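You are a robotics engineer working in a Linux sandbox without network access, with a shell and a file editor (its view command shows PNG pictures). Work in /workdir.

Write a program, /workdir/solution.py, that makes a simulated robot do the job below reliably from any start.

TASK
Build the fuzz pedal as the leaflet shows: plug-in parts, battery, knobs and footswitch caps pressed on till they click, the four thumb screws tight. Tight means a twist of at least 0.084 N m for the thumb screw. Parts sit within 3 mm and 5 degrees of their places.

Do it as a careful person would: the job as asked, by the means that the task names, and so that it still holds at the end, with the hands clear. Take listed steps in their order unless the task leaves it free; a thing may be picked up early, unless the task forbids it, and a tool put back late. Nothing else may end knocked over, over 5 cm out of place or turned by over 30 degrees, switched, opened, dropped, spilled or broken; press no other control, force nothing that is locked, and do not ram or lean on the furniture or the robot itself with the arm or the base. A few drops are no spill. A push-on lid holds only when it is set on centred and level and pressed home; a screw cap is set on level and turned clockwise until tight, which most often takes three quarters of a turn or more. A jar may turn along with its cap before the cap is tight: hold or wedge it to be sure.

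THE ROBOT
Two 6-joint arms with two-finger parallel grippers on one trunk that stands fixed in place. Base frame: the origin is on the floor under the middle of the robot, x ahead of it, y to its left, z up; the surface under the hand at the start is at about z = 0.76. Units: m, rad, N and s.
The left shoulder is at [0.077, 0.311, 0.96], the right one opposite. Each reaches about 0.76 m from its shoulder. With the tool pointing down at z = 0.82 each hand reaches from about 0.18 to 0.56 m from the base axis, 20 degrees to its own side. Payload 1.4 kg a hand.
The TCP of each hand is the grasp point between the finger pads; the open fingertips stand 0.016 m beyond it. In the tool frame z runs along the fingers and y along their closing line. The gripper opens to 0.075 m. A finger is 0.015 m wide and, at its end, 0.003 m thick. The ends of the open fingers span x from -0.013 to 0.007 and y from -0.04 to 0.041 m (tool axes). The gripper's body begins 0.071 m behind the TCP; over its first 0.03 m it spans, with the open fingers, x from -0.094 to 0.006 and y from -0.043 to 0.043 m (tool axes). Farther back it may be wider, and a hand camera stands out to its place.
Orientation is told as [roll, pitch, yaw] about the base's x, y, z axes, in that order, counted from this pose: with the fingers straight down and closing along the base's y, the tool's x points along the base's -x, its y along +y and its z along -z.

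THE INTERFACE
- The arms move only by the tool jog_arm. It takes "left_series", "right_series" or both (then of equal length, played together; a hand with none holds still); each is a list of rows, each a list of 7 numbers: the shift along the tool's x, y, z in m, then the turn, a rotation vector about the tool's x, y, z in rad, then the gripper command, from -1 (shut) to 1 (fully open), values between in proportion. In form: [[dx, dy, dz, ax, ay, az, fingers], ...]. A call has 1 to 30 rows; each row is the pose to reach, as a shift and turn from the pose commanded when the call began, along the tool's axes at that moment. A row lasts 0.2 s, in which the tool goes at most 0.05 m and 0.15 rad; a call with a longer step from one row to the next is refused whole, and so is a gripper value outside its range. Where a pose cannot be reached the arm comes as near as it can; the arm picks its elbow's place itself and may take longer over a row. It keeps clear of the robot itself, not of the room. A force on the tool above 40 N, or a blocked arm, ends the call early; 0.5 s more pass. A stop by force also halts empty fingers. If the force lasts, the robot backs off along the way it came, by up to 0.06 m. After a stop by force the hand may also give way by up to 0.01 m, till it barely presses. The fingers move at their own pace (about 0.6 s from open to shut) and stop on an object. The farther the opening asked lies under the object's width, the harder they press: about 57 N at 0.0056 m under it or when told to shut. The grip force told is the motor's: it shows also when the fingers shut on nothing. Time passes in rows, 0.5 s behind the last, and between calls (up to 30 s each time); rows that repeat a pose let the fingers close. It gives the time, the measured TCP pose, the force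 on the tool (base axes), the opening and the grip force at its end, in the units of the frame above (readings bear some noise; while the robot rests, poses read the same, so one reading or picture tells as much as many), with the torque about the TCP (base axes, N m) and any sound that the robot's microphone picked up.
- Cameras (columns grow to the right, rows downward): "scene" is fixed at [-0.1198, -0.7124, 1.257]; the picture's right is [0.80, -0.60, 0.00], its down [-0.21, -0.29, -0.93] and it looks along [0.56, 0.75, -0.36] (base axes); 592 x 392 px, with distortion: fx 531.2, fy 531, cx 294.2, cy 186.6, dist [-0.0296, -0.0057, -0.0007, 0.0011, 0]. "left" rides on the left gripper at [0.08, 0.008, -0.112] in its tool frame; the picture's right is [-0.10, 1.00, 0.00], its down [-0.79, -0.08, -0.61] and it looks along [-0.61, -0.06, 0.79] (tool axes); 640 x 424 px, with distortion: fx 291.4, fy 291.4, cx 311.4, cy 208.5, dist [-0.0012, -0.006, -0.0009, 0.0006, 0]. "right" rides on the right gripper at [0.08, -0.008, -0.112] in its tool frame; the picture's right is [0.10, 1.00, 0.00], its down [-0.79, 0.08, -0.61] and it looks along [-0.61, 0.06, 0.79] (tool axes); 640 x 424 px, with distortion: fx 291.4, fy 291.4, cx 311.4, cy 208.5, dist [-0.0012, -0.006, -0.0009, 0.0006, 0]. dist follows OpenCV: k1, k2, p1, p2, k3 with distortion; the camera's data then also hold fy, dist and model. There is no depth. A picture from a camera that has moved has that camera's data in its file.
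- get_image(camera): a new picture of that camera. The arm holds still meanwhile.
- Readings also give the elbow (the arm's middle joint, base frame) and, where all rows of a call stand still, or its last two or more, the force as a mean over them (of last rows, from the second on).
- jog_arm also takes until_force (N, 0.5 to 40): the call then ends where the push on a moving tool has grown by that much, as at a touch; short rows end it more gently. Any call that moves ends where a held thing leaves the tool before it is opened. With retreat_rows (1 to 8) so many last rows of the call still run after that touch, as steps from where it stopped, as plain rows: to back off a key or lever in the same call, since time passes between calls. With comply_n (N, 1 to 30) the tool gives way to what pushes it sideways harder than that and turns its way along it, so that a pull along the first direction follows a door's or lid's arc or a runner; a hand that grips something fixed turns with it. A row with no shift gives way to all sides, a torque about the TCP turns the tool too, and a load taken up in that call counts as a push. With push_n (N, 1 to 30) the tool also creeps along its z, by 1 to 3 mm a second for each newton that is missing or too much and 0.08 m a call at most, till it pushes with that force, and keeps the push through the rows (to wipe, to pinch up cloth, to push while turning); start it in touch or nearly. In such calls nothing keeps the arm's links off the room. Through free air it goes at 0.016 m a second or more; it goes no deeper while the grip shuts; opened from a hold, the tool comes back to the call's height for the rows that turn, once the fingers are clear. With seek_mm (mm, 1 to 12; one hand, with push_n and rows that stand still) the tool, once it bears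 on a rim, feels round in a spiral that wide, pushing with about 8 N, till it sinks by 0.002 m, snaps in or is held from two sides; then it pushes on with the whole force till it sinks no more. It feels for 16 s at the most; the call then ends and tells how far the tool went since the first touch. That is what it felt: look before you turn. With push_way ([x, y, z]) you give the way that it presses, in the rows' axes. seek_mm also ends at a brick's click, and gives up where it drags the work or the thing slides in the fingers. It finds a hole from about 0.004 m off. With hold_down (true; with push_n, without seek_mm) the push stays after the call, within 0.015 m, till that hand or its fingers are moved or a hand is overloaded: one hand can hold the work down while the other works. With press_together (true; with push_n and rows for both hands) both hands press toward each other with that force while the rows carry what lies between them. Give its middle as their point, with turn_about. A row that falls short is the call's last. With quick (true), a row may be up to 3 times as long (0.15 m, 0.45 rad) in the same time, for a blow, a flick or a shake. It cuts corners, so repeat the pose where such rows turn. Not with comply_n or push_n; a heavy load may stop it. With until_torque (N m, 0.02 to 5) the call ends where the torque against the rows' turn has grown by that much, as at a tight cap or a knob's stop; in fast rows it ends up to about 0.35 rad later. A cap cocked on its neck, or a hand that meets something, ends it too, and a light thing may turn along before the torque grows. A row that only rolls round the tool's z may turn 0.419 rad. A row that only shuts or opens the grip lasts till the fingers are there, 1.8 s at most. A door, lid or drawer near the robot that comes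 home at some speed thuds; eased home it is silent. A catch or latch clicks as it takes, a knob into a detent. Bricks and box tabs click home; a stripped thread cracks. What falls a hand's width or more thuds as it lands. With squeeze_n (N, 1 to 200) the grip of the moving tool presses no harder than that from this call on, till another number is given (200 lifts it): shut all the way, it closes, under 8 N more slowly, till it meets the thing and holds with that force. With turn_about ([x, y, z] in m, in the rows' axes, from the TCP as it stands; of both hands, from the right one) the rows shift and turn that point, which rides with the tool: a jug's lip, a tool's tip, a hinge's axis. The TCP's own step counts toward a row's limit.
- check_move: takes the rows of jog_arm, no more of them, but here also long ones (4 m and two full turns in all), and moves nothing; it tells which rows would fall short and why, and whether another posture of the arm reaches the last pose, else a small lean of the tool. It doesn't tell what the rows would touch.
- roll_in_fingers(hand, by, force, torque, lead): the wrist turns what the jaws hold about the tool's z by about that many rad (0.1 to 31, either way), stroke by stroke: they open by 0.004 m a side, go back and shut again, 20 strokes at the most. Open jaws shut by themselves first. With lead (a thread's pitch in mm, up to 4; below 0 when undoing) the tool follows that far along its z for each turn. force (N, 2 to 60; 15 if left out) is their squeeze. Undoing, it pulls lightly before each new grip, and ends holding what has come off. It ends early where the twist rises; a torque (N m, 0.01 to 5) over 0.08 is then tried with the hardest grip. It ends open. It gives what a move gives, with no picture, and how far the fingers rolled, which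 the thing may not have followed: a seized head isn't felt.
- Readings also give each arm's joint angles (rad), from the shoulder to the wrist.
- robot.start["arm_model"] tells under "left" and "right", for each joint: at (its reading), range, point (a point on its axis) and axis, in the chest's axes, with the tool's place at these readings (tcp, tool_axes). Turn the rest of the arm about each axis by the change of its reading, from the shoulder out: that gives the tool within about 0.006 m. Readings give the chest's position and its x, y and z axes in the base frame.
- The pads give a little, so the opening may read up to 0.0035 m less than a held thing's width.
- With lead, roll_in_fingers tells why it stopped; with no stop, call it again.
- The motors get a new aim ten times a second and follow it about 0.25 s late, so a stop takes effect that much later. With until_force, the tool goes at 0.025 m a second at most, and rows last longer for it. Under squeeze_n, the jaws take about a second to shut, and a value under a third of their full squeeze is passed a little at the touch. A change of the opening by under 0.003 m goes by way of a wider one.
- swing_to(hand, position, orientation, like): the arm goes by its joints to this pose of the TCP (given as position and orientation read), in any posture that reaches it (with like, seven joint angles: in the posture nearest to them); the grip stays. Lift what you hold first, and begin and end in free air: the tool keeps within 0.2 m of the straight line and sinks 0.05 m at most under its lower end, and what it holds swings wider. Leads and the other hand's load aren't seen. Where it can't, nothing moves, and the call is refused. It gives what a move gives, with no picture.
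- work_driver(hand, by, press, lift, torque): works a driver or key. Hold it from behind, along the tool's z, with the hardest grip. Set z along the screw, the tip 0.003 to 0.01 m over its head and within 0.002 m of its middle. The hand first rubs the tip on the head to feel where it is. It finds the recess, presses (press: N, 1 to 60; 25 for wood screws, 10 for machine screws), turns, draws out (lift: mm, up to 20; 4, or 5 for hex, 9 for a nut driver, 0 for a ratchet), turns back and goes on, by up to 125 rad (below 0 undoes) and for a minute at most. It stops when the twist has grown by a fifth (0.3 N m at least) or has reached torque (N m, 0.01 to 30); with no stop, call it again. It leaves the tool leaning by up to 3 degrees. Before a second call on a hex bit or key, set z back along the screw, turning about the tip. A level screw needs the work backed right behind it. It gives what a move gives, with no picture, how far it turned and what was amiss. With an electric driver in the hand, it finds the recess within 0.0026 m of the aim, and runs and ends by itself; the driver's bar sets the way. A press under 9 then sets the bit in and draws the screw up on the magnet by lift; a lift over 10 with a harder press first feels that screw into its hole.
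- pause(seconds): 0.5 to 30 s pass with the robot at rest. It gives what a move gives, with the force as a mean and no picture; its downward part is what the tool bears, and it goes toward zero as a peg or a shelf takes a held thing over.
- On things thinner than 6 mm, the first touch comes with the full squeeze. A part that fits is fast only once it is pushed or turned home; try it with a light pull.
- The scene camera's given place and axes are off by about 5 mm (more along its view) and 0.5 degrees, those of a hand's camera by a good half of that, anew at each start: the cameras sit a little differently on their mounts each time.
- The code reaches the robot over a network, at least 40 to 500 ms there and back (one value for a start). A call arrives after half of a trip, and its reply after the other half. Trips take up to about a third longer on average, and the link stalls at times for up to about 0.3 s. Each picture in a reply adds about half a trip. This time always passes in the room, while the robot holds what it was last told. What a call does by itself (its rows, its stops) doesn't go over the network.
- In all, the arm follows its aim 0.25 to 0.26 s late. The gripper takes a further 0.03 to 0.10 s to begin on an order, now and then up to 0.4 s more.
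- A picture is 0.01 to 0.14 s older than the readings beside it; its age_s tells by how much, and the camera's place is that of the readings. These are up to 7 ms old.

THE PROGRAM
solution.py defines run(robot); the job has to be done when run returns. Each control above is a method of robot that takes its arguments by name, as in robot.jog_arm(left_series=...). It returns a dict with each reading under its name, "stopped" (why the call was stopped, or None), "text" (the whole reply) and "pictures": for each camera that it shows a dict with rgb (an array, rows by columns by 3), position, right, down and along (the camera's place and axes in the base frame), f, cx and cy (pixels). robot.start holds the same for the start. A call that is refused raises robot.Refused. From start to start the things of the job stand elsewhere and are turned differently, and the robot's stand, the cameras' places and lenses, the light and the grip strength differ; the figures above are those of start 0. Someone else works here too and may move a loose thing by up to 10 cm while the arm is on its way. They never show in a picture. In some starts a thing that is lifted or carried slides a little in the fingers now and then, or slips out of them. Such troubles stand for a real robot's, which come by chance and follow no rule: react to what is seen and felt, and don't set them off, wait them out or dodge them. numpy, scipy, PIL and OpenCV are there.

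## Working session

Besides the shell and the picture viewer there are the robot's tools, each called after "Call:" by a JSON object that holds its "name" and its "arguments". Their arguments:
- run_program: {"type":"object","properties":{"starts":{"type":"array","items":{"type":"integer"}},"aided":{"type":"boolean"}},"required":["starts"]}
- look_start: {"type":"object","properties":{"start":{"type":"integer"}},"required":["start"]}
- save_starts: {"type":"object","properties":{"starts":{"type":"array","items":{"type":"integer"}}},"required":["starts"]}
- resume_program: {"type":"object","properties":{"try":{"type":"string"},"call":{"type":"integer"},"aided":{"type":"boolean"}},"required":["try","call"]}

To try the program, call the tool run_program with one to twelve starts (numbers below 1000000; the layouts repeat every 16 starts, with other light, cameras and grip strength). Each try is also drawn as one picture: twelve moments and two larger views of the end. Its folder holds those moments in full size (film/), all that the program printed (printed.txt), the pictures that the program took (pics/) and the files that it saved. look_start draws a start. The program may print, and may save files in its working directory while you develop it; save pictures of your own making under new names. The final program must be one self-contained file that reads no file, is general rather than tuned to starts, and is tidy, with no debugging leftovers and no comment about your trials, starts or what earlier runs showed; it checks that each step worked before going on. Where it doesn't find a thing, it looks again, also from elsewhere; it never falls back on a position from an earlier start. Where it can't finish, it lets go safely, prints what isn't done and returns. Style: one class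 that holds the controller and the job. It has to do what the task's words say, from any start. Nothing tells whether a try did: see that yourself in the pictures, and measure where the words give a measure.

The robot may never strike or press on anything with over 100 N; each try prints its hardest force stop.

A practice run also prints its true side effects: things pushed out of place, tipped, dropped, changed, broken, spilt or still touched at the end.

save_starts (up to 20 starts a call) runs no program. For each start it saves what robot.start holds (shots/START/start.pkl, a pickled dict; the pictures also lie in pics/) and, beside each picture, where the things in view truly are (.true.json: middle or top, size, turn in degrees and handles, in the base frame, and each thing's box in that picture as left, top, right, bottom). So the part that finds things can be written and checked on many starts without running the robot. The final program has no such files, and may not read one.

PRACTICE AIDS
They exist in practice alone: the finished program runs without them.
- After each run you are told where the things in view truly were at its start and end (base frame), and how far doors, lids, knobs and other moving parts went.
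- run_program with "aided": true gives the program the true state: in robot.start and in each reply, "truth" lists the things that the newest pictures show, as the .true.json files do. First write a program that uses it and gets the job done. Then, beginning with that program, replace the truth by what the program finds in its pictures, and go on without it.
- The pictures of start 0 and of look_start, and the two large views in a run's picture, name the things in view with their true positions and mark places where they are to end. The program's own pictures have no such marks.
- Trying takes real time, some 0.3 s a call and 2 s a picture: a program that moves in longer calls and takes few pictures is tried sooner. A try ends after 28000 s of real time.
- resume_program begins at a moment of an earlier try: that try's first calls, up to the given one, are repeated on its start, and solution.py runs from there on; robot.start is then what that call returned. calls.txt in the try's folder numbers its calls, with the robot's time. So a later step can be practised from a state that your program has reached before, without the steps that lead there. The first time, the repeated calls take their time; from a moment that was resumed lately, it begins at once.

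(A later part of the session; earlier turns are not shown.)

```bash
cd /workdir; sed -n 50,125p src/b_sight.py; cat src/d_belief.py
```

```text
def silhouette(view, shape, pose, grow, colour=None):
    """A mask of the pixels that the shape's solids cover, or those of them that have this colour."""
    part = Record(corners=[corners for corners, each in zip(shape.corners, shape.colours) if colour in (None, each)])
    return cv2.dilate(painted(view, part, pose), np.ones((2 * grow + 1,) * 2, np.uint8)) > 0


def tint(view, colour):
    """How surely each pixel has this colour, from 0 to 1."""
    if colour not in view.tints:
        logs = np.log(view.rgb + 8)
        hue = np.dstack([logs[..., 0] - logs[..., 1], logs[..., 2] - logs[..., 1]])
        if colour in HUES:
            wanted, least, width = np.array(HUES[colour][:2]), *HUES[colour][2:]
            along = hue @ wanted / (wanted @ wanted)
            stray = hue @ (unit(wanted)[::-1] * [1, -1]) / np.maximum(along, 0.6) / width
            sureness = ramp(along, least - 0.15, least + 0.15) * np.exp(-0.5 * stray ** 4)
        else:
            grey = view.rgb.mean(2)
            around = cv2.medianBlur(grey[::4, ::4].astype(np.uint8), 11 if colour == "silver" else 21)
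            light = np.log((grey + 8) / (cv2.resize(around, tuple(view.size)) + 8.0))
            rough = cv2.morphologyEx(light, cv2.MORPH_GRADIENT, np.ones((5, 5))) * ramp(light, -0.6, -0.3)
            thin = cv2.blur(cv2.morphologyEx(light, cv2.MORPH_TOPHAT, np.ones((9, 9))), (3, 3))
            sureness = {"black": ramp(-light, 0.25, 0.6), "cream": ramp(light, 0.25, 0.55), "pins": ramp(thin, 0.08, 0.35),
                        "silver": ramp(light, 0.06, 0.3), "sheen": ramp(np.maximum(light, rough), 0.1, 0.35)}[colour]
            sureness *= 1 - ramp(np.linalg.norm(hue, axis=2), 0.22, 0.42)
        view.tints[colour] = sureness.astype(np.float32)
    return view.tints[colour]


def seen_marks(view, shape, pose, blockers, bold=False, margin=4, index=None):
    """The shape's marks in sight, or those on its long edges: places, pixels and normals in the picture."""
    eye = view.pose[:3, 3]
    sight = unit(shape.points - apply(inverse(pose), eye))
    points = apply(pose, shape.points + unit(sight[:, [1, 0, 2]] * [-1, 1, 0]) * shape.radii[:, None])
    if index is None:
        index = np.nonzero(inside(view, project(view, points), margin) & ((points - eye) @ view.pose[:3, 2] > 0.02)
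                           & (np.abs((sight * shape.ways).sum(1)) < 0.98) & (shape.bold | (not bold)))[0]
        for other, other_pose, grown in [(shape, pose, -0.3 * MM), *blockers]:
            back = inverse(other_pose)
            index = index[~hidden_by(other, apply(back, points[index]), apply(back, eye), grown)]
    pixels, ahead = project(view, [points[index], points[index] + shape.ways[index] @ pose[:3, :3].T * MM])
    return Record(view=view, index=index, points=points[index], pixels=pixels, normals=unit((ahead - pixels)[:, ::-1] * [1, -1]))


def lone_share(marks):
    """How much of a stretch of edge each mark has to itself in the picture."""
    return 1 / np.exp(-np.square(marks.pixels[:, None] - marks.pixels).sum(2) / 9).sum(1)


def mark_jacobian(marks, origin):
    """Pixels that each mark moves along its normal per step of its shape about the origin."""
    view = marks.view
    local = (marks.points - view.pose[:3, 3]) @ view.pose[:3, :3]
    flat = marks.normals * view.focal / local[:, 2:]
    push = np.c_[flat, -(flat * local[:, :2]).sum(1) / local[:, 2]] @ view.pose[:3, :3].T
    return np.c_[push, np.cross(marks.points - origin, push)]


def edge_agreement(marks, origin, steps, blur):
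    """For each step of the shape and each mark, how well an edge runs there: 1 at best, 0 by chance."""
    view, (x, y) = marks.view, marks.normals.T
    moves = np.concatenate([np.broadcast_to(np.eye(3)[:, None], (3, len(x), 3)),
                            np.cross(np.eye(3)[:, None], marks.points - origin), [marks.points - view.pose[:3, 3]]])
    lens = view.pose[:3, :3] @ np.array([[view.focal[0], 0, 0], [0, view.focal[1], 0], [*view.centre, 1]])
    steps = np.c_[steps, np.ones(len(steps))].astype(np.float32)
    u, v, depth = (steps @ (moves @ column).astype(np.float32) for column in lens.T)
    depth = np.maximum(depth, 0.01)
    found = cv2.remap(edge_field(view, blur), u / depth, v / depth, cv2.INTER_LINEAR)
    return found[..., 0] * (x * x - y * y).astype(np.float32) + found[..., 1] * (2 * x * y).astype(np.float32)


def nearest_edges(marks, spread):
    """For each mark the colour edge that best fits it: its offset in pixels and its weight."""
    steps = np.arange(-int(6 * spread) - 3, int(6 * spread) + 4) / 2
    spots = marks.pixels[:, None] + steps[None, :, None] * marks.normals[:, None]


class Setback(Exception):
    """A step did not work out."""


class PedalBuilder:
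    """Keeps one estimate of the arms' errors and of every thing's pose, and does the job with it."""

    def __init__(self, robot):
        self.robot = robot
        self.shapes = make_shapes()
        self.estimate, self.covariance = np.zeros(0), np.zeros((0, 0))
        self.things, self.views, self.hands = [], [], []
        self.left, self.right = self.add_hand("left"), self.add_hand("right")
        self.table = self.add("table")
        self.put(self.table, None, frame((0.45, 0, TABLE_HEIGHT)), doubt(0.01, 3, 0.08, 0.01))
        self.clicked = False
        self.pedal = self.enclosure = self.add("enclosure")
        for hand in self.hands:
            hand.plate, hand.tray, *hand.parts = [self.add(name) for name in KIT[hand.side]]
        self.note(robot.start)

    # ------------------------------------------------------------ the estimate
    # A thing's pose is kept relative to its parent: the table, another thing or a hand.

    def new_slot(self, size):
        self.estimate = np.r_[self.estimate, np.zeros(size)]
        self.covariance = np.pad(self.covariance, (0, size))
        return slice(len(self.estimate) - size, len(self.estimate))

    def add(self, name):
        thing = Record(name=name, shape=self.shapes[name], slot=self.new_slot(6), parent=None, pose=None, fitted=False)
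        self.things.append(thing)
        return thing

    def add_hand(self, side):
        """A hand's share of the estimate: its joints' offsets, their slack and their sag under load."""
        start = self.robot.start
        arm, tool = make_arm(start, side), self.read_pose(start, side)
        hand = Record(name="hand", side=side, arm=arm, slot=self.new_slot(18), parent=None, command=tool,
                      joints=joints_for(arm, tool), trail=joints_for(arm, tool), opening=WIDEST,
                      lead=np.outer([-1, 1], JOINT_FRICTION + JOINT_PLAY),
                      mount=inverse(tool) @ make_view(start["pictures"][side]).read, held=None, adrift=False)
        self.estimate[hand.slot][12:] = JOINT_SAG
        self.covariance[hand.slot, hand.slot] = np.diag(np.square([*JOINT_OFFSET, *JOINT_SLACK, *JOINT_SAG_DOUBT]))
        self.hands.append(hand)
        self.refresh()
        hand.camera = self.add("camera")
        self.put(hand.camera, hand, hand.pose @ hand.mount, doubt(3, 3, 0.22, 0.22))
        return hand

    @staticmethod
    def read_pose(reply, side):
        return frame(reply[side + "_position"], Rotation.from_euler("xyz", reply[side + "_orientation"]).as_matrix() @ TOOL_DOWN)

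    def note(self, reply):
        self.clicked |= "snap" in str(reply.get("heard"))
        for hand in self.hands:
            hand.width, hand.force = reply[hand.side + "_width"], np.array(reply[hand.side + "_ft_force"])
            hand.motors = [float(angle) for angle in reply[hand.side + "_joint angles"]]
            hand.shape = gripper_shape(round(hand.width / MM * 5) / 5)
            self.note_pose(hand, self.read_pose(reply, hand.side))

    def note_pose(self, hand, read):
        """Takes a new reading of the tool; what was known of the slack fades as the joints move."""
        hand.read = read
        joints = np.clip(hand.trail, *joints_for(hand.arm, read) + np.outer([-1, 1], JOINT_PLAY))
        moved = np.abs(joints - hand.joints)
        kept = np.exp(-moved / 0.15)
        offsets, slack = hand.slot.start + np.arange(12).reshape(2, 6)
        self.estimate[slack] *= kept
        self.covariance[slack] *= kept[:, None]
        self.covariance[:, slack] *= kept
        self.covariance[slack, slack] += (1 - kept ** 2) * JOINT_SLACK ** 2
        self.covariance[offsets, offsets] += moved * 0.0004 ** 2
        hand.joints = hand.trail = joints
        self.refresh()

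    def joint_errors(self, hand, true):
        """How the hand's share of the estimate adds up to its joints' errors in this posture."""
        return np.hstack([np.eye(6), np.eye(6), np.diag(gravity_loads(hand.arm, true))])

    def refresh(self):
        for hand in self.hands:
            share = self.estimate[hand.slot]
            hand.errors = self.joint_errors(hand, hand.joints + share[:6])
            hand.true = hand.joints + hand.errors @ share
            hand.pose = tool_pose(hand.arm, hand.true)

        def refresh_children(parent):
            for thing in self.things + self.views:
                if thing.parent is parent and thing.pose is not None:
                    thing.local = nudged(frame(thing.pivot), self.estimate[thing.slot]) @ shifted(thing.anchor, -thing.pivot)
                    thing.pose = thing.local if parent is None else parent.pose @ thing.local
                    refresh_children(thing)

        for root in (None, *self.hands):
            refresh_children(root)

    def dependence(self, thing, point):
        """How a frame that rides on the thing at this point depends on the estimate."""
        rows = np.zeros((6, len(self.estimate)))
        while thing is not None:
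            if thing.name == "hand":
                rows[:, thing.slot] = arm_jacobian(thing.arm, thing.true, point) @ thing.errors
            else:
                base = np.eye(4) if thing.parent is None else thing.parent.pose
                rows[:, thing.slot] = carried(point - apply(base, thing.pivot), base[:3, :3])
            thing = thing.parent
        return rows

    def relation(self, thing, other):
        return self.dependence(thing, thing.pose[:3, 3]) - self.dependence(other, thing.pose[:3, 3])

    def put(self, thing, parent, pose, covariance, pivot=(0, 0, 0)):
        """Sets a thing's pose afresh, known that well about the pivot and along its parent's axes."""
        self.estimate[thing.slot] = self.covariance[thing.slot] = self.covariance[:, thing.slot] = 0
        self.covariance[thing.slot, thing.slot] = covariance
        thing.parent, thing.pose = parent, pose
        thing.anchor = pose if parent is None else inverse(parent.pose) @ pose
        thing.pivot = apply(thing.anchor, pivot)
        self.refresh()

    def attach(self, thing, parent, like=None):
        """Lets a thing ride on a new parent from where it is, or from where `like` is."""
        like = like or thing
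        rows = carried(axes=np.eye(3) if parent is None else parent.pose[:3, :3]).T @ self.relation(like, parent)
        cross = rows @ self.covariance
        own = cross @ rows.T
        self.put(thing, parent, like.pose, own)
        cross[:, thing.slot] = own
        self.covariance[thing.slot], self.covariance[:, thing.slot] = cross, cross.T

    def loosen(self, thing, covariance):
        lever = carried(thing.pivot - thing.local[:3, 3])
        self.covariance[thing.slot, thing.slot] += lever @ covariance @ lever.T

    def absorb(self, thing, other, relative, information, pull=np.zeros(6)):
        """Takes in that the thing has this pose relative to the other, known that well along the other's axes."""
        before = self.estimate.copy()
        for attempt in range(4):
            rows = carried(axes=other.pose[:3, :3]).T @ self.relation(thing, other)
            miss = step_between(inverse(other.pose) @ thing.pose, relative)
            cross = self.covariance @ rows.T
            gain = cross @ np.linalg.inv(np.eye(6) + information @ rows @ cross)
            after = before + gain @ (information @ (miss + rows @ (self.estimate - before)) + pull)
            change, self.estimate = np.abs(after - self.estimate).max(), after
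            self.refresh()
            if change < 0.01:
                break
        self.covariance -= gain @ information @ cross.T
        self.covariance = (self.covariance + self.covariance.T) / 2
        for hand in self.hands:
            offsets = hand.slot.start + np.arange(6)
            self.covariance[offsets, offsets] += np.square(0.05 * (self.estimate - before)[offsets]).sum()
        for each in self.things + self.views:
            if each.pose is not None:
                each.anchor, self.estimate[each.slot] = each.local, 0

    # ------------------------------------------------------------ seeing

    def known(self, *names):
        return [thing for thing in self.things if thing.pose is not None and thing.name in names]

    def others(self, *left_out):
        return [thing for thing in self.things if thing.pose is not None and thing.name not in ("table", "camera")
                and not any(thing is each for each in left_out)]

    def blockers(self, view, thing, point):
        """What may hide the thing, if it is near this point; the gripper stands as it did in the view."""
        found = [] if thing.name == "hand" else [(view.gripper, view.pose @ view.tool, 0.7 * MM)]
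        sight = view.pose[:3, 3] - point
        for other in self.others(thing):
            away = apply(other.pose, other.shape.middle) - point
            near = np.linalg.norm(away - sight * np.clip(away @ sight / (sight @ sight), 0, 1))
            if near < other.shape.reach + thing.shape.reach and (view is self.views[-1] or other.parent.name != "hand"):
                found.append((other.shape, other.pose, 0.0))
        return found

    def look(self, hand, *things):
        """Takes a picture and fits the fingers, the large things and the named ones to it."""
        view = make_view(self.robot.get_image(camera=hand.side)["pictures"][hand.side])
        view.slot = self.views.pop(0).slot if len(self.views) >= VIEWS_KEPT else self.new_slot(6)
        view.hand, view.gripper, view.tints, view.fits = hand, hand.shape, {}, {}
        self.attach(view, None, like=hand.camera)
        self.views.append(view)
        if hand.held is None and hand.width > 10 * MM:
            self.measure(view, hand)
        view.tool = inverse(view.pose) @ hand.pose
        for thing in self.known(*LANDMARKS):
            if thing.parent.name != "hand" and not any(thing is each for each in things):
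                if np.linalg.norm(thing.pose[:3, 3] - view.pose[:3, 3]) < 0.36 and self.spread(thing, view) < 8 * MM:
                    self.measure(view, thing)
        return all([self.measure(view, thing) for thing in things])

    def spread(self, thing, other):
        """How poorly the thing's place is known relative to the other."""
        rows = self.relation(thing, other)[:3]
        return np.sqrt(np.trace(rows @ self.covariance @ rows.T) / 2)

    def measure(self, view, thing):
        """Fits the thing to the view's edges and, if they bear it out, takes the result in."""
        rows = self.relation(thing, view)
        covariance = rows @ self.covariance @ rows.T + doubt(0.15, 0.15, 0.08, 0.08)
        sights = [(view, self.blockers(view, thing, thing.pose[:3, 3]))]
        fit = match(sights, thing.shape, thing.pose, 1.5 * covariance)
        if fit.count < (40 if thing.name in LANDMARKS else 14):
            return False
        if fit.support < least_support(thing) + 0.13:
            wider = match(sights, thing.shape, thing.pose, 4 * covariance + doubt(2, 1.5, 0.5, 1))
            fit = wider if wider.merit > fit.merit + 0.07 * fit.count else fit
        step = step_between(thing.pose, fit.pose)
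        fit.surprise = np.sqrt(step @ np.linalg.solve(covariance, step))
        view.fits[id(thing)] = fit
        fit.taken = fit.support >= least_support(thing) + 0.1 * (fit.surprise > 4.5)
        if not fit.taken:
            return False
        if fit.surprise > 4.5 and thing.name != "hand":
            step = carried(axes=thing.parent.pose[:3, :3]).T @ step
            self.loosen(thing, np.outer(step, step) / 8)
        self.take_in(view, thing, fit)
        return True

    def take_in(self, view, thing, fit):
        """Takes in a fit, but trusts it no further than edges can be placed in a picture."""
        sight = apply(fit.pose, thing.shape.middle) - view.pose[:3, 3]
        pixel = np.linalg.norm(sight) / view.focal[0]
        floor = np.diag(np.repeat([0.15 * pixel, 0.4 * pixel / thing.shape.reach], 3) ** 2)
        floor[:3, :3] += np.outer(sight, sight) * ((0.2 * pixel / thing.shape.reach) ** 2 + 0.005 ** 2)
        damping = np.linalg.inv(np.eye(6) + fit.information @ floor)
        axes = carried(axes=view.pose[:3, :3])
        self.absorb(thing, view, inverse(view.pose) @ fit.pose, axes.T @ damping @ fit.information @ axes,
                    axes.T @ damping @ fit.pull)
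```

```bash
cd /workdir; cat src/e_find.py src/f_move.py
```

```text
    # ------------------------------------------------------------ finding

    def ground(self, points, thing=None):
        """The height of the table, tray, floor or plate that lies under each point."""
        heights = np.full(len(points), self.table.pose[2, 3])
        for deck in self.known(*DECKS):
            if deck is not thing and deck.parent.name != "hand":
                top = deck.shape.corners[0].max(0)
                local = apply(inverse(deck.pose), np.c_[points[:, :2], heights * 0 + deck.pose[2, 3]])
                over = (np.abs(local[:, :2]) < top[:2] + MM).all(1)
                heights[over] = np.maximum(heights[over], deck.pose[2, 3] + top[2] - local[over, 2])
        return heights

    def free_tints(self, view, thing):
        """The thing's colours in the view, but for what the gripper and known things account for."""
        hidden = silhouette(view, view.gripper, view.pose @ view.tool, 4)
        tints, any_tint = {}, 0
        for colour in dict.fromkeys(filter(None, thing.shape.colours[:1 if thing.name in DECKS else None])):
            free = ~hidden
            for other in self.others(thing):
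                if colour == "silver" and "tray" not in other.name:
                    free &= ~silhouette(view, other.shape, other.pose, 3)
                elif colour in other.shape.colours:
                    free &= ~silhouette(view, other.shape, other.pose, 2, colour)
            tints[colour] = tint(view, colour) * free
            any_tint += tint(view, "sheen" if colour == "silver" else colour) * free * (colour != "pins")
        return Record(view=view, hidden=hidden, tints=tints, any_tint=any_tint)

    def spots(self, thing, pictures, middle, half, count):
        """The places in an area where the views agree most on the thing's colour."""
        xs, ys = (np.arange(-each, each, 2 * MM) + centre for centre, each in zip(middle, half))
        grid = np.stack(np.meshgrid(xs, ys, [0.0], indexing="ij"), -1)[:, :, 0]
        ground = self.ground(grid.reshape(-1, 3), thing).reshape(grid.shape[:2])
        size, votes = thing.shape.reach / (2 * MM), []
        for rise in (5 * MM, thing.shape.high[2] - 3 * MM):
            grid[..., 2] = ground + rise
            total, voters = np.zeros((2, *grid.shape[:2]), np.float32)
            for picture in pictures:
                pixels = project(picture.view, grid)
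                free = sample((~picture.hidden).astype(np.float32), pixels)
                total += free * np.log(sample(cv2.blur(picture.any_tint, (3, 3)), pixels) + 0.1)
                voters += free
            votes.append(cv2.GaussianBlur(np.exp((total - 0.7) / (voters + 0.3)), (0, 0), size / 3))
        grid[..., 2] = ground + 7 * MM
        votes = np.maximum(*votes)
        peaks = (votes == cv2.dilate(votes, np.ones((int(size) // 2 * 2 + 1,) * 2))) & (votes > 0.13)
        return grid[peaks][np.argsort(-votes[peaks])[:count]]

    def rough_poses(self, thing, pictures, sights, spot, slack):
        """The likeliest of the ways in which the thing may rest near the spot, upright and otherwise."""
        shape = thing.shape
        steps = np.array([(x, y, z, 0, 0, 0) for x, y in itertools.product(np.arange(-slack, slack + MM / 2, MM), repeat=2)
                          for z in (-0.7 * MM, 0.7 * MM, 4 * MM)])
        coloured = [(colour, corners * 0.7 + corners.mean(0) * 0.3)
                    for colour, corners in zip(shape.colours[:2], shape.corners) if colour]
        rated = []
        for rotation in resting_turns(thing.name):
            pose = frame(spot - rotation @ np.vstack([corners for _, corners in coloured]).mean(0), rotation)
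            pose[2, 3] += self.ground(spot[None], thing)[0] - apply(pose, shape.skin)[:, 2].min()
            scores = -np.abs(steps[:, 2]) / MM * 0.5
            for picture, (view, blockers) in zip(pictures, sights):
                marks = seen_marks(view, shape, pose, blockers)
                if len(marks.index) > 5:
                    scores = scores + (edge_agreement(marks, spot, steps, 1.5 * (thing.name == "battery")) - 0.15) @ lone_share(marks)
                    for colour, corners in coloured:
                        pixels = project(view, apply(pose, corners) + steps[:, None, :3])
                        scores = scores + (sample(picture.tints[colour], pixels).mean(1) - 0.3) * len(marks.index) / 5
            rated.append((-scores.max(), nudged(pose, steps[scores.argmax()])))
        poses = [pose for _, pose in sorted(rated, key=lambda pair: pair[0])]
        return [pose for pose in poses if pose[2, 2] > 0.99][:2] + [pose for pose in poses[:5] if pose[2, 2] < 0.99][:3]

    @staticmethod
    def colour_merit(thing, pose, pictures):
        """How well the pose covers the thing's colours and nothing else, and the share that has them."""
        merit, area, tinted = 0.0, 1e-6, 0.0
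        for picture in pictures:
            scale = picture.view.focal[0] / np.linalg.norm(pose[:3, 3] - picture.view.pose[:3, 3]) * thing.shape.reach
            labels = painted(picture.view, thing.shape, pose)
            ring = (cv2.dilate(labels, np.ones((13, 13))) > 0) & (cv2.dilate(labels, np.ones((3, 3))) == 0)
            for number, colour in enumerate(thing.shape.colours, 1):
                if colour is None or not ring.any():
                    continue
                covered = picture.tints[colour][(labels == number) & ~picture.hidden]
                least, most, weight = COLOUR_WORTH.get(colour, (0.3, 0.9, 1))
                least = max(least, tint(picture.view, colour)[ring].mean())
                worth = (np.minimum(covered, most) - least).sum() * weight
                merit += worth / scale ** 2 * len(thing.shape.points) / 4
                area, tinted = area + len(covered), tinted + covered.sum()
        return merit, tinted / area

    def candidates(self, thing, views, middle, half, guesses=()):
        """Poses in the area, or near the guesses, at which the views show the thing; the best come first."""
        pictures = [self.free_tints(view, thing) for view in views]
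        spots = self.spots(thing, pictures, middle, half, 9 if thing.name in ("transistor", "chip") else 4)
        found = []
        for spot, guess in [(spot, None) for spot in spots] + [(apply(pose, thing.shape.middle), pose) for pose in guesses]:
            near = [picture for picture in pictures if inside(picture.view, project(picture.view, spot), 12)]
            near = sorted(near, key=lambda picture: np.linalg.norm(spot - picture.view.pose[:3, 3])
                          + picture.hidden[tuple(project(picture.view, spot).astype(int)[::-1])])[:5]
            if not near:
                continue
            sights = [(picture.view, self.blockers(picture.view, thing, spot)) for picture in near]
            slack = (9 if thing.name in ("chip", "battery") else 6) * MM
            for pose in self.rough_poses(thing, near, sights, spot, slack) if guess is None else [guess]:
                resting = apply(pose, thing.shape.skin)[:, 2].min() < self.ground(spot[None], thing)[0] + MM
                for covariance in [doubt(0.8, 1.2, 7, 7)] + [doubt(0.6, 0.5, 0.7, 6)] * int(resting):
                    fit = match(sights, thing.shape, pose, covariance + doubt(1.5 * (guess is not None), 0, 0, 0))
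                    merit, fit.tinted = self.colour_merit(thing, fit.pose, near)
                    fit.merit = (fit.merit + merit + self.likeliness(thing, fit.pose)) / np.sqrt(len(near))
                    fit.doubt = covariance
                    if fit.count > 14:
                        found.append(fit)
        return sorted(found, key=lambda fit: -fit.merit)

    def likeliness(self, thing, pose):
        """A bonus for a pose in which the thing would stay at rest, and a fine for one within other things."""
        points = apply(pose, thing.shape.skin)
        height = (points[:, 2] - self.ground(points, thing)).min()
        askew = min(np.linalg.norm(np.abs(pose[2, :3]) - np.abs(rotation[2])) for rotation in resting_turns(thing.name))
        gaps = [gap_between(other.shape, other.pose, thing.shape, pose, 2 * MM) for other in self.others(thing)
                if other.name not in DECKS]
        propped = min(gaps, default=1) < 2 * MM or any(
            clearance(tray.shape, apply(inverse(tray.pose), points[points[:, 2] > tray.pose[2, 3] + 3 * MM]), 2 * MM) < 2 * MM
            for tray in self.known("parts tray"))
        loose = max(ramp(abs(height), MM, 3 * MM), ramp(askew, 3 * DEG, 9 * DEG))
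        return UPRIGHT_BONUS * ((tilt_of(pose) < 25 * DEG) - loose * (1 if propped else 3)
                                - 20 * ramp(-min([height, *gaps]), 1.5 * MM, 3.5 * MM))

    def find_outline(self, thing, view, middle, half, yaws):
        """Finds one of the large things, which all lie about level, by its outline."""
        level = frame((*middle, self.table.pose[2, 3] + DECKS[thing.name]))
        rows = self.dependence(view, level[:3, 3]) - self.dependence(self.table, level[:3, 3])
        spreads = np.sqrt(np.diag(rows @ self.covariance @ rows.T))
        plate = thing.shape.colours[0] is not None
        askew = 0.05 if not plate else 0.2 if thing.pose is None else 4
        rough = plate or spreads[2] > 4 * MM
        xs, ys = (np.arange(-each, each + MM, 5 * MM) for each in half)
        steps = np.array([(x, y, z, 0, 0, 0) for x in xs for y in ys for z in ((-0.025, 0, 0.025) if rough else (0,))])
        picture = self.free_tints(view, thing) if plate else None
        rated = []
        for yaw in yaws:
            pose = level @ frame(rotation=about_z(yaw))
            marks = seen_marks(view, thing.shape, pose, [], bold=True, margin=-200)
            if len(marks.index):
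                scores = edge_agreement(marks, pose[:3, 3], steps, 6 if rough else 3).sum(1)
                for share, worth in ((0.85, 1), (1.2, -1)) * plate:
                    pixels = project(view, apply(pose, thing.shape.points[marks.index[::3]] * share) + steps[:, None, :3])
                    scores += sample(picture.any_tint, pixels).sum(1) * worth * 2
                rated += [(scores[index], nudged(pose, steps[index])) for index in np.argsort(-scores)[:2]]
        covariance = doubt(4, spreads[2] / MM * 0.7 + 0.7 + 6 * plate, spreads[3:5].max() / DEG + 0.2 + askew + plate, 3.5)
        fits = [match([(view, self.blockers(view, thing, pose[:3, 3]))], thing.shape, pose, covariance)
                for _, pose in sorted(rated, key=lambda pair: -pair[0])[:10 if plate else 5]]
        fit = max(fits, key=lambda each: each.merit, default=None)
        if fit is None or fit.count < 60 or fit.support < least_support(thing) + (-0.06 if plate else 0.03):
            return False
        self.put(thing, self.table, frame((*fit.pose[:2, 3], level[2, 3]), about_z(yaw_of(fit.pose))),
                 doubt(100, 15 if plate else 0.3, askew, 20))
        if thing.name not in LANDMARKS:
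            fit.information, fit.pull = fit.information / 20, fit.pull / 20
        self.take_in(view, thing, fit)
        return True

    def read_pointer(self, knob, views, most=180):
        """Turns the knob's estimate, by that many degrees at most, till its x axis runs along the dark line on its top."""
        yaws, asides = np.arange(-most, most, 0.5) * DEG, np.arange(-12, 13) * 0.2 * MM
        lines = np.array(list(itertools.product(np.linspace(3, 8, 11) * MM, asides, knob.shape.high[2:])))
        points = apply(knob.pose, lines @ about_z(-yaws))
        scores = np.zeros(len(yaws))
        for view in views:
            light = np.log(sample(view.rgb, project(view, points)).mean(2) + 8).reshape(len(yaws), -1, len(asides)).mean(1)
            dark = np.minimum(light[:, :-14], light[:, 14:]) - light[:, 7:-7]
            scores += (dark * np.exp(-0.5 * np.square(asides[7:-7] / MM))).max(1)
        if scores.max() > 0.08 * len(views):
            knob.anchor = knob.anchor @ frame(rotation=about_z(yaws[scores.argmax()]))
            self.refresh()
        return scores.max() > 0.08 * len(views)

    # ------------------------------------------------------------ moving
    # Goals are true poses of the tool. Each motor is sent past its goal by a lead, which its friction eats up.

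    def reading_at(self, hand, pose):
        true = joints_for(hand.arm, pose)
        return true - self.joint_errors(hand, true) @ self.estimate[hand.slot]

    def jog(self, hand, commands, opening=None, **options):
        """Sends the motors through these poses, as they read them, and gives the last reply."""
        hand.opening = hand.opening if opening is None else opening
        grip = float(np.clip(2 * hand.opening / WIDEST - 1, -1, 1))
        poses = []
        for start, end in zip([hand.command, *commands], commands):
            step = step_between(start, end)
            count = int(max(np.linalg.norm(step[:3]) / 0.048, np.linalg.norm(step[3:]) / 0.145)) + 1
            poses += list(nudged(start, np.outer(np.arange(1, count + 1) / count, step)))
        while poses:
            chunk, poses = poses[:30], poses[30:]
            rows = [[*step_between(np.eye(4), inverse(hand.command) @ pose).tolist(), grip] for pose in chunk]
            reply = self.robot.jog_arm(**{hand.side + "_series": rows}, **options)
            self.note(reply)
            hand.command = chunk[-1]
            if reply["stopped"] or "push_n" in options or "out of reach" in reply["text"]:
                hand.adrift = True
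                break
        return reply

    def follow(self, hand, readings, opening=None, least=LEAST_JOINT_STEP, learning=0.3, **options):
        """Leads the joints through these readings; after a move in free air it learns the lead that they needed."""
        if hand.adrift:
            self.regain(hand)
        commands, here, ways, run = [], hand.joints, np.zeros(6, int), np.zeros(6)
        for reading in readings:
            step = np.where(np.abs(reading - here) > least, reading - here, 0)
            run = np.where(run * step < 0, 0, run) + step
            here, ways = here + step, np.sign(run).astype(int)
            lead = np.choose(ways + 1, [hand.lead[0], hand.lead.mean(0), hand.lead[1]])
            commands.append(tool_pose(hand.arm, here + lead))
        hand.trail = np.where(ways, here - run, hand.joints)
        reply = self.jog(hand, commands + commands[-1:] * 2, opening, **options)
        if not hand.adrift:
            for joint in np.nonzero(np.abs(run) > LEAST_JOINT_STEP / 2)[0]:
                surplus = np.clip(hand.joints[joint] - here[joint], -JOINT_FRICTION[joint], JOINT_FRICTION[joint])
                hand.lead[(ways[joint] + 1) // 2, joint] -= learning * surplus
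        return reply

    def glide(self, hand, goal, opening=None, pace=0.012, **options):
        """Takes the tool straight to the goal, by that much a row."""
        step = step_between(hand.pose, goal)
        count = int(max(np.linalg.norm(step[:3]) / pace, np.linalg.norm(step[3:]) / (5 * pace))) + 1
        poses = nudged(hand.pose, np.outer(np.arange(1, count + 1) / count, step))
        return self.follow(hand, [self.reading_at(hand, pose) for pose in poses], opening, **options)

    def settle(self, hand, goal, tolerance, point=None):
        """Brings a point that rides on the tool to where the goal has it, moving as few joints as will do."""
        choices = np.array(list(itertools.product((0.0, 1.0), repeat=6)))
        for attempt in range(7):
            spot = apply(hand.pose, (0, 0, 0) if point is None else point)
            miss = carried(spot - hand.pose[:3, 3]) @ step_between(hand.pose, goal) / tolerance
            rates = arm_jacobian(hand.arm, hand.true, spot) / tolerance[:, None] * choices[:, None]
            steps = np.linalg.pinv(rates, 1e-3) @ miss
            costs = (np.square(miss - (rates @ steps[..., None])[..., 0]).sum(1)
                     + np.square(rates * LEAST_JOINT_STEP).sum(axis=(1, 2)))
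            if np.abs(miss).max() < 1:
                return True
            step = steps[1:][costs[1:].argmin()]
            self.follow(hand, [hand.joints + step], least=1e-5, learning=0.7)
        return False

    def bodies(self, hand, pose):
        """The shapes that move with the hand, each with its pose when the tool has this one."""
        riders = [thing for thing in self.things if thing.pose is not None and thing.parent is hand]
        return [(hand.shape, pose)] + [(thing.shape, pose @ thing.local) for thing in riders]

    def lowest(self, hand, pose):
        return min(apply(place, np.vstack(shape.corners))[:, 2].min() for shape, place in self.bodies(hand, pose))

    def raised(self, hand, pose):
        """The pose lifted over everything on the table, and drawn in as far as the arm's reach asks."""
        pose = shifted(pose, UP * max(self.table.pose[2, 3] + HEADROOM - self.lowest(hand, pose), 0))
        while joints_for(hand.arm, pose)[2] < 0.35:
            pose = shifted(pose, unit((hand.arm.base - pose[:3, 3]) * [1, 1, 0]) * 3 * MM)
        return pose

    def travel(self, hand, goal, opening=None):
        """Takes the tool to the goal by way of free air, once the other hand is out of the way."""
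        other = self.right if hand is self.left else self.left
        self.park(other)
        self.fly(hand, goal, opening)

    def fly(self, hand, goal, opening=None):
        """Lifts the tool, sets the fingers up there, crosses over and comes down on the goal."""
        def rise(low, high, shares):
            step = step_between(low, high)
            return [nudged(low, step * share) for share in shares if step[2] > 4 * MM]

        start, end = (joints_for(hand.arm, self.raised(hand, pose)) for pose in (hand.pose, goal))
        span = np.linalg.norm(step_between(hand.pose, goal)[:3]) / 0.035
        shares = np.linspace(0, 1, int(max(span, np.abs(end - start).max() / 0.12)) + 2)
        across = [self.raised(hand, tool_pose(hand.arm, start + (end - start) * share)) for share in shares]
        up = rise(hand.pose, across[0], (0.1, 0.3, 0.6, 0.9, 1))
        down = rise(goal, across[-1], (0.9, 0.6, 0.35, 0.15, 0.05)) + [goal]
        legs = [(up + across + down, None)] if opening in (None, hand.opening) else [(up, None), (across + down, opening)]
        for poses, width in legs:
            if poses and self.follow(hand, [self.reading_at(hand, pose) for pose in poses], width)["stopped"]:
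                raise Setback(f"the {hand.side} arm was stopped on its way")

    def regain(self, hand):
        """After a call that moved the tool by itself: tells the motors afresh where it is to be."""
        read = hand.read
        angles = Rotation.from_matrix(read[:3, :3] @ TOOL_DOWN).as_euler("xyz")
        self.note(self.robot.swing_to(hand=hand.side, position=read[:3, 3].tolist(), orientation=angles.tolist(), like=hand.motors))
        hand.command, hand.adrift = read, False

    def relax(self, hand, opening=None):
        """Takes the load off the joints where they are."""
        return self.follow(hand, [hand.joints], opening)

    def push(self, hand, point, forces):
        """Leans on the point, where the tool is in touch, with each of these forces in turn."""
        if hand.adrift:
            self.regain(hand)
        give = arm_jacobian(hand.arm, hand.true, point)[:3].T / JOINT_STIFFNESS[:, None]
        return self.jog(hand, [tool_pose(hand.arm, hand.joints + hand.lead.mean(0) + give @ force) for force in forces])

    def park(self, hand):
        rest = frame(hand.arm.base + (0.24, np.sign(hand.arm.base[1]) * 0.1, 0), TOOL_DOWN)
        if np.linalg.norm(rest[:3, 3] - hand.pose[:3, 3]) > 0.1:
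            self.fly(hand, rest)

    def viewpoint(self, hand, point, bearing=0.0, distance=0.16, lean=0.0):
        """A pose in free air from which the camera sees the point between the fingers, turned by the bearing."""
        azimuth = np.arctan2(*(point - hand.arm.base)[1::-1])
        for lean in np.arange(lean, 46 * DEG, 2 * DEG):
            rotation = leaning(azimuth, lean) @ about_z(-bearing)
            sight = rotation @ SIGHT_LINE
            pose = frame(point - sight * distance - rotation @ hand.mount[:3, 3], rotation)
            pose = shifted(pose, sight * max(self.table.pose[2, 3] + HEADROOM - self.lowest(hand, pose), 0) / sight[2])
            if joint_room(hand.arm, joints_for(hand.arm, pose)) > 0.06:
                return pose
        return self.raised(hand, pose)
```

```bash
cd /workdir; cat src/g_handle.py
```

```text
    # ------------------------------------------------------------ planning

    def height_maps(self, left_out=None):
        """The heights of what stands on the table, widened and raised by each of the margins."""
        heights = np.full(MAP_SIZE, self.table.pose[2, 3], np.float32)
        solids = [apply(thing.pose, corners) for thing in self.others(left_out) if thing.parent.name != "hand"
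                  for corners in thing.shape.corners]
        solids += [apply(hand.tray.pose, NEIGHBOURS * (1, np.sign(hand.arm.base[1]), 1)) for hand in self.hands
                   if hand.tray.pose is not None]
        for points in sorted(solids, key=lambda each: each[:, 2].max()):
            outline = cv2.convexHull(((points[:, 1::-1] - MAP_CORNER[::-1]) / MM * 8).astype(np.int32))
            cv2.fillConvexPoly(heights, outline, float(points[:, 2].max()), shift=3)
        discs = [np.hypot(*np.mgrid[-7:8, -7:8]) <= side for side, _ in MARGINS]
        return np.array([cv2.dilate(heights, disc.astype(np.uint8)) + below * MM for disc, (_, below) in zip(discs, MARGINS)])

    def rate(self, hand, tools, openings, maps):
        """How well the arm can hold each of these poses of the tool; minus infinity where it cannot."""
        def gaps(poses, points, margins):
            x, y, z = np.moveaxis(poses[:, :3].astype(np.float32) @ np.c_[points, np.ones(len(points))].T.astype(np.float32), 1, 0)
            rows, columns = (np.clip((each - start) / MM + 0.5, 0, size - 1).astype(np.int32)
                             for each, start, size in zip((x, y), MAP_CORNER, MAP_SIZE))
            return [z - maps[margin, rows, columns] for margin in margins]

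        room = joint_room(hand.arm, joints_for(hand.arm, tools))
        lean = np.arccos(np.clip(-tools[:, 2, 2], -1, 1)) / DEG
        scores = np.where(room > 0.07, np.minimum(room / 0.3, 1) - np.abs(tools[:, 2, 1]) * 3 - np.square(lean / 60), -np.inf)
        openings = np.broadcast_to(openings, scores.shape)
        for opening in np.unique(openings):
            solids = gripper_shape(round(opening / MM)).corners + [apply(hand.camera.local, hand.camera.shape.corners[0])]
            points = np.vstack([lattice(corners, spacing * MM) for corners, spacing in zip(solids, (12, 12, 4, 7, 4, 7, 12))])
            margins = np.digitize(-points[:, 2], (2 * MM, 50 * MM))
            for share in (slice(None, None, 23), slice(None)):
                chosen = np.nonzero((openings == opening) & (scores > -np.inf))[0]
                for index in np.array_split(chosen, len(chosen) // 1500 + 1):
                    needed, wanted = gaps(tools[index], points[share], (margins[share], margins[share] + 1))
                    scores[index[(needed < 0).any(1)]] = -np.inf
                    if share.step is None:
                        scores[index] += sum(0.3 * (wanted[:, margins == each] > 0).all(1) for each in range(3))
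        return scores

    def rate_places(self, hand, grips, chosen, places, maps, room, open_maps=None):
        """For each of a thing's places and each chosen grip, how well the hand holds it there, with that room to open."""
        tools = (np.array(places)[:, None] @ grips.poses[chosen]).reshape(-1, 4, 4)
        widths = np.tile(grips.widths[chosen], len(places))
        rates = self.rate(hand, tools, np.minimum(widths + room, WIDEST), maps if open_maps is None else open_maps)
        good = np.isfinite(rates)
        rates[good] = (rates[good] + self.rate(hand, shifted(tools[good], -UP * MM), widths[good] - MM, maps)) / 2
        scores = np.full((len(places), len(grips.widths)), -np.inf)
        scores[:, chosen] = rates.reshape(len(places), -1)
        return scores

    def free_spot(self, hand, maps, radius):
        """A bare patch of the table within easy reach."""
        side = np.sign(hand.arm.base[1])
        spots = np.array(list(itertools.product(np.arange(0.3, 0.43, 0.01), side * np.arange(0.05, 0.4, 0.01))))
        bare = cv2.distanceTransform((maps[0] < self.table.pose[2, 3] + 2 * MM).astype(np.uint8), cv2.DIST_L2, 3) * MM
        room = bare[tuple(((spots - MAP_CORNER) / MM).astype(int).T)] - radius
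        return spots[np.argmax(np.minimum(room, 0.07) * 3 - np.linalg.norm(spots - (0.37, side * 0.2), axis=1))]

    def plan(self, hand, thing, places, allowed=True):
        """A grip with which the thing can be taken to one of the places, or else to a rest on the way there."""
        grips, maps = grips_for(thing.name), self.height_maps(thing)
        taking = self.rate_places(hand, grips, slice(None), [thing.pose], maps, 9 * MM, self.height_maps())[0] + grips.firmness
        if not np.isfinite(taking).any():
            raise Setback(f"the {thing.name} lies where it cannot be gripped")
        scores = taking + self.rate_places(hand, grips, np.isfinite(taking) & allowed, places, maps, 5 * MM)
        direct = np.isfinite(scores).any()
        if not direct:
            some = np.arange(len(taking)) % (len(places) // 4 + 1) == 0
            leaving = self.rate_places(hand, grips, some & allowed, places, maps, 5 * MM).max(0) + grips.firmness
            spot = self.free_spot(hand, maps, thing.shape.reach)
            turns = [about_z(yaw * DEG) for yaw in range(0, 360, 15)]
            turns += [] if thing.name in DECKS else [each for each in resting_turns(thing.name) if abs(each[2, 2]) < 0.5]
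            places = [frame((*spot, self.table.pose[2, 3] - (thing.shape.skin @ each[2]).min()), each) for each in turns]
            onward = (leaving + self.rate_places(hand, grips, np.isfinite(leaving), places, maps, 9 * MM)).max(1)
            onward = np.maximum(onward, [place[2, 2] - 10 for place in places])
            scores = taking + self.rate_places(hand, grips, np.isfinite(taking), places, maps, 5 * MM) + onward[:, None]
        if not np.isfinite(scores).any():
            raise Setback(f"no grip takes the {thing.name} where it is to go")
        place, index = np.unravel_index(scores.argmax(), scores.shape)
        return Record(tool=grips.poses[index], width=grips.widths[index], contact=grips.contacts[index],
                      direct=direct, choice=place, place=places[place])

    def viewpoints(self, hand, thing, count, pose=None):
        """Poses of the tool from which its camera sees the thing well, each from another side."""
        pose = thing.pose if pose is None else pose
        point = apply(pose, thing.shape.middle)
        bearings, leans, distances, dips = np.reshape(np.meshgrid(
            np.arange(-90, 91, 15) * DEG, np.arange(0, 41, 8) * DEG, np.arange(0.13, 0.25, 0.015) + thing.shape.reach / 2, (0, 0.35)), (4, -1))
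        rotations = leaning(np.arctan2(*(point - hand.arm.base)[1::-1]) + 0 * leans, leans) @ about_z(-bearings)
        sights = (rotations @ about_y(dips) @ SIGHT_LINE)
        eyes = point - sights * distances[:, None]
        tools = frame(eyes - rotations @ hand.mount[:3, 3], rotations)
        usable = np.isfinite(self.rate(hand, shifted(tools, -12 * MM * UP), WIDEST, self.height_maps()))
        tools, eyes, sights, worth = tools[usable], eyes[usable], sights[usable], 1 / distances[usable]
        points = apply(pose, thing.shape.skin[::len(thing.shape.skin) // 20 + 1])
        for other in self.others(thing):
            back = inverse(other.pose)
            if np.linalg.norm(apply(other.pose, other.shape.middle) - point) < other.shape.reach + 0.06:
                worth *= [1.02 - hidden_by(other.shape, apply(back, points), eye).mean() for eye in apply(back, eyes)]
        chosen = []
        for _ in range(min(count, len(tools))):
            chosen.append(np.argmax(worth * (0.4 - sights[:, 2])))
            worth *= ramp(np.linalg.norm(sights - sights[chosen[-1]], axis=1), 0, 0.9)
        return sorted(tools[chosen], key=lambda tool: np.linalg.norm(step_between(hand.pose, tool)[3:]))

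    # ------------------------------------------------------------ handling

    def inspect(self, hand, thing):
        """Looks at a small loose thing from close by and works out afresh how it rests; tells whether it is there."""
        point = apply(thing.pose, thing.shape.middle)
        views = self.tour(hand, self.viewpoints(hand, thing, 3))
        fits = self.candidates(thing, views, point[:2], [0.006 + thing.shape.reach / 2] * 2, [thing.pose])
        if not fits or fits[0].merit < LEAST_MERIT or fits[0].tinted < LEAST_TINTED:
            return False
        self.put(thing, self.table, fits[0].pose, fits[0].doubt + doubt(5, 0.3, 0, 20))
        self.take_in(views[-1], thing, fits[0])
        return thing.name != "knob" or tilt_of(thing.pose) > 60 * DEG or self.read_pointer(thing, views)

    def tour(self, hand, tools, *things):
        """Takes a picture from each of these poses of the tool."""
        views = []
        for tool in tools:
            self.travel(hand, tool, WIDEST)
            self.look(hand, *things)
            views.append(self.views[-1])
        return views

    def grip(self, hand, thing, grip):
        """Closes the fingers on the thing."""
        opening = min(grip.width + 9 * MM, WIDEST)
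        tool = thing.pose @ grip.tool
        rise = apply(thing.pose, grip.contact)[2] + 16 * MM - apply(tool, (0, 0, FINGER_END * MM))[2]
        self.travel(hand, shifted(tool, UP * rise), opening)
        if not self.look(hand, thing) and thing.name in DECKS:
            raise Setback(f"the {thing.name} is not where it was")
        self.settle(hand, shifted(thing.pose @ grip.tool, UP * rise), np.r_[[MM] * 2, 3 * MM, [2 * DEG] * 3])
        self.glide(hand, shifted(thing.pose @ grip.tool, UP * MM), pace=0.004)
        self.settle(hand, thing.pose @ grip.tool, np.r_[[0.6 * MM] * 3, [1.5 * DEG] * 3], apply(inverse(grip.tool), grip.contact))
        self.jog(hand, [hand.command], 0.0)
        if not -4 * MM < hand.width - grip.width < 0.5 * MM:
            raise Setback(f"the fingers did not close on the {thing.name}")
        local = inverse(hand.pose) @ thing.pose
        closing, contact = local[:3, :3] @ grip.tool[:3, 1], apply(local, grip.contact)
        if not HANDLES[thing.name][0][2]:
            closing = unit(np.array([0, 1, 0]) - local[1, 2] * local[:3, 2])
        local = frame(contact * [1, 0, 1], turn(np.cross(closing, (0, 1, 0))) @ local[:3, :3]) @ frame(-grip.contact)
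        self.put(thing, hand, hand.pose @ local, np.diag(np.square([0.5 * MM, 0.3 * MM, 0.5 * MM, DEG, 2.5 * DEG, DEG])), grip.contact)
        hand.held, hand.held_width = thing, hand.width

    def let_go(self, hand, base):
        """Opens the fingers a little and lifts them clear; the thing now rides on the base."""
        thing = hand.held
        self.relax(hand)
        self.attach(thing, base)
        self.loosen(thing, doubt(0.7, 1, 2, 2))
        hand.held = None
        self.relax(hand, min(hand.width + 7 * MM, WIDEST))
        self.glide(hand, shifted(hand.pose, UP * 0.02), pace=0.005)

    def lift(self, hand, height=0.03):
        self.glide(hand, shifted(hand.pose, UP * height), pace=0.005, learning=0)
        self.check_hold(hand)

    def check_hold(self, hand):
        """Looks how the thing sits in the fingers now."""
        if hand.width < hand.held_width - 2.5 * MM:
            raise Setback(f"the {hand.held.name} has slipped out of the fingers")
        self.look(hand)
        if hand.held.name in DECKS:
            self.loosen(hand.held, doubt(0.2, 0.6, 1, 0.5))
            self.measure(self.views[-1], hand.held)

    def set_down(self, hand, place):
        """Leaves the held thing at this place on the table."""
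        thing = hand.held
        self.travel(hand, shifted(place, UP * 8 * MM) @ inverse(thing.local))
        self.check_hold(hand)
        self.glide(hand, shifted(place, -UP * 2 * MM) @ inverse(thing.local), pace=0.002, learning=0)
        self.let_go(hand, self.table)

    # ------------------------------------------------------------ fitting

    @staticmethod
    def miss(seat, thing):
        return step_between(seat.base.pose @ seat.place, thing.pose)

    @staticmethod
    def hold_over(hand, seat, rise, offset=(0, 0)):
        """The tool's pose that has the held thing that high over its seat."""
        return shifted(seat.base.pose @ seat.place, (*offset, rise)) @ inverse(hand.held.local)

    def line_up(self, hand, seat, rise, offset=(0, 0)):
        """Brings the held thing to that height over its seat, as exactly as the arm can."""
        goal = self.hold_over(hand, seat, rise, offset)
        tolerance = np.r_[0.35 * MM, 0.35 * MM, 0.7 * MM, 1.2 * DEG, 1.2 * DEG, seat.play * DEG]
        if np.linalg.norm(step_between(hand.pose, goal)[:3]) > 2.5 * MM:
            self.glide(hand, goal, pace=0.004)
        self.settle(hand, goal, tolerance, hand.held.local[:3, 3])

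    def aim(self, hand, seat):
        """Looks at the held part and at what it goes into."""
        self.check_hold(hand)
        landmark = seat.base if self.pedal is self.enclosure else self.pedal
        if not self.views[-1].fits.get(id(landmark), Record(taken=False)).taken:
            raise Setback(f"the {landmark.name} is not where it was")

    def enter(self, hand, seat):
        """Lowers the held part into its seat and presses it there; where it meets the rim, it tries again close by."""
        thing, self.clicked = hand.held, False
        self.travel(hand, self.hold_over(hand, seat, seat.depth + 12 * MM))
        self.aim(hand, seat)
        self.line_up(hand, seat, seat.depth + 4 * MM)
        for offset in PECKS[:seat.tries]:
            self.aim(hand, seat)
            stuck = self.miss(seat, thing)[2] < seat.depth - MM
            if not stuck:
                self.line_up(hand, seat, seat.depth + 1.8 * MM, offset)
            self.glide(hand, self.hold_over(hand, seat, seat.depth - 4 * MM, offset), pace=0.001, learning=0)
            if self.miss(seat, thing)[2] > seat.depth - seat.bite:
                self.press(hand, thing.pose[:3, 3], seat.nudges)
            if not self.clicked and (stuck or self.miss(seat, thing)[2] < seat.depth - seat.bite):
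                if not seat.forces:
                    return
                self.glide(hand, shifted(hand.pose, -UP * (self.miss(seat, thing)[2] + 2 * MM)), pace=0.002, learning=0)
                self.press(hand, thing.pose[:3, 3], seat.forces)
            if self.clicked or stuck:
                return
            self.glide(hand, shifted(hand.pose, UP * 4 * MM), pace=0.002, learning=0)
        raise Setback(f"the {thing.name} does not go in")

    def press(self, hand, point, forces):
        """Presses down on the point with each of the forces in turn, till there is a click, and eases off."""
        for force in forces:
            if self.clicked or self.push(hand, point, -np.outer([force - 2, force, force], UP))["stopped"]:
                break
        self.push(hand, point, -np.outer([8, 8, 1, 1] if self.clicked else [1, 1], UP))

    def press_home(self, hand, seat):
        """Presses with the shut fingertips on a part that is in its seat but has not clicked."""
        thing = seat.thing
        top = apply(thing.pose, (0, 0, thing.shape.high[2]))
        yaws, leans = np.reshape(np.meshgrid(np.arange(0, 360, 15) * DEG, np.arange(0, 21, 5) * DEG), (2, -1))
        tools = frame(top, leaning(yaws, leans)) @ frame(-FINGERTIPS)
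        tool = tools[self.rate(hand, shifted(tools, -2 * MM * UP), 0.0, self.height_maps(thing)).argmax()]
        self.travel(hand, shifted(tool, UP * 8 * MM), 0.0)
        self.look(hand)
        tool = shifted(tool, apply(thing.pose, (0, 0, thing.shape.high[2])) - top)
        self.settle(hand, shifted(tool, UP * 3 * MM), np.r_[[0.6 * MM] * 2, MM, [3 * DEG] * 3], FINGERTIPS)
        self.glide(hand, shifted(tool, -UP * 2 * MM), pace=0.002, learning=0)
        self.press(hand, apply(hand.pose, FINGERTIPS), [*seat.forces, 34])
        self.glide(hand, shifted(hand.pose, UP * 0.02), pace=0.005)
        return self.clicked
```

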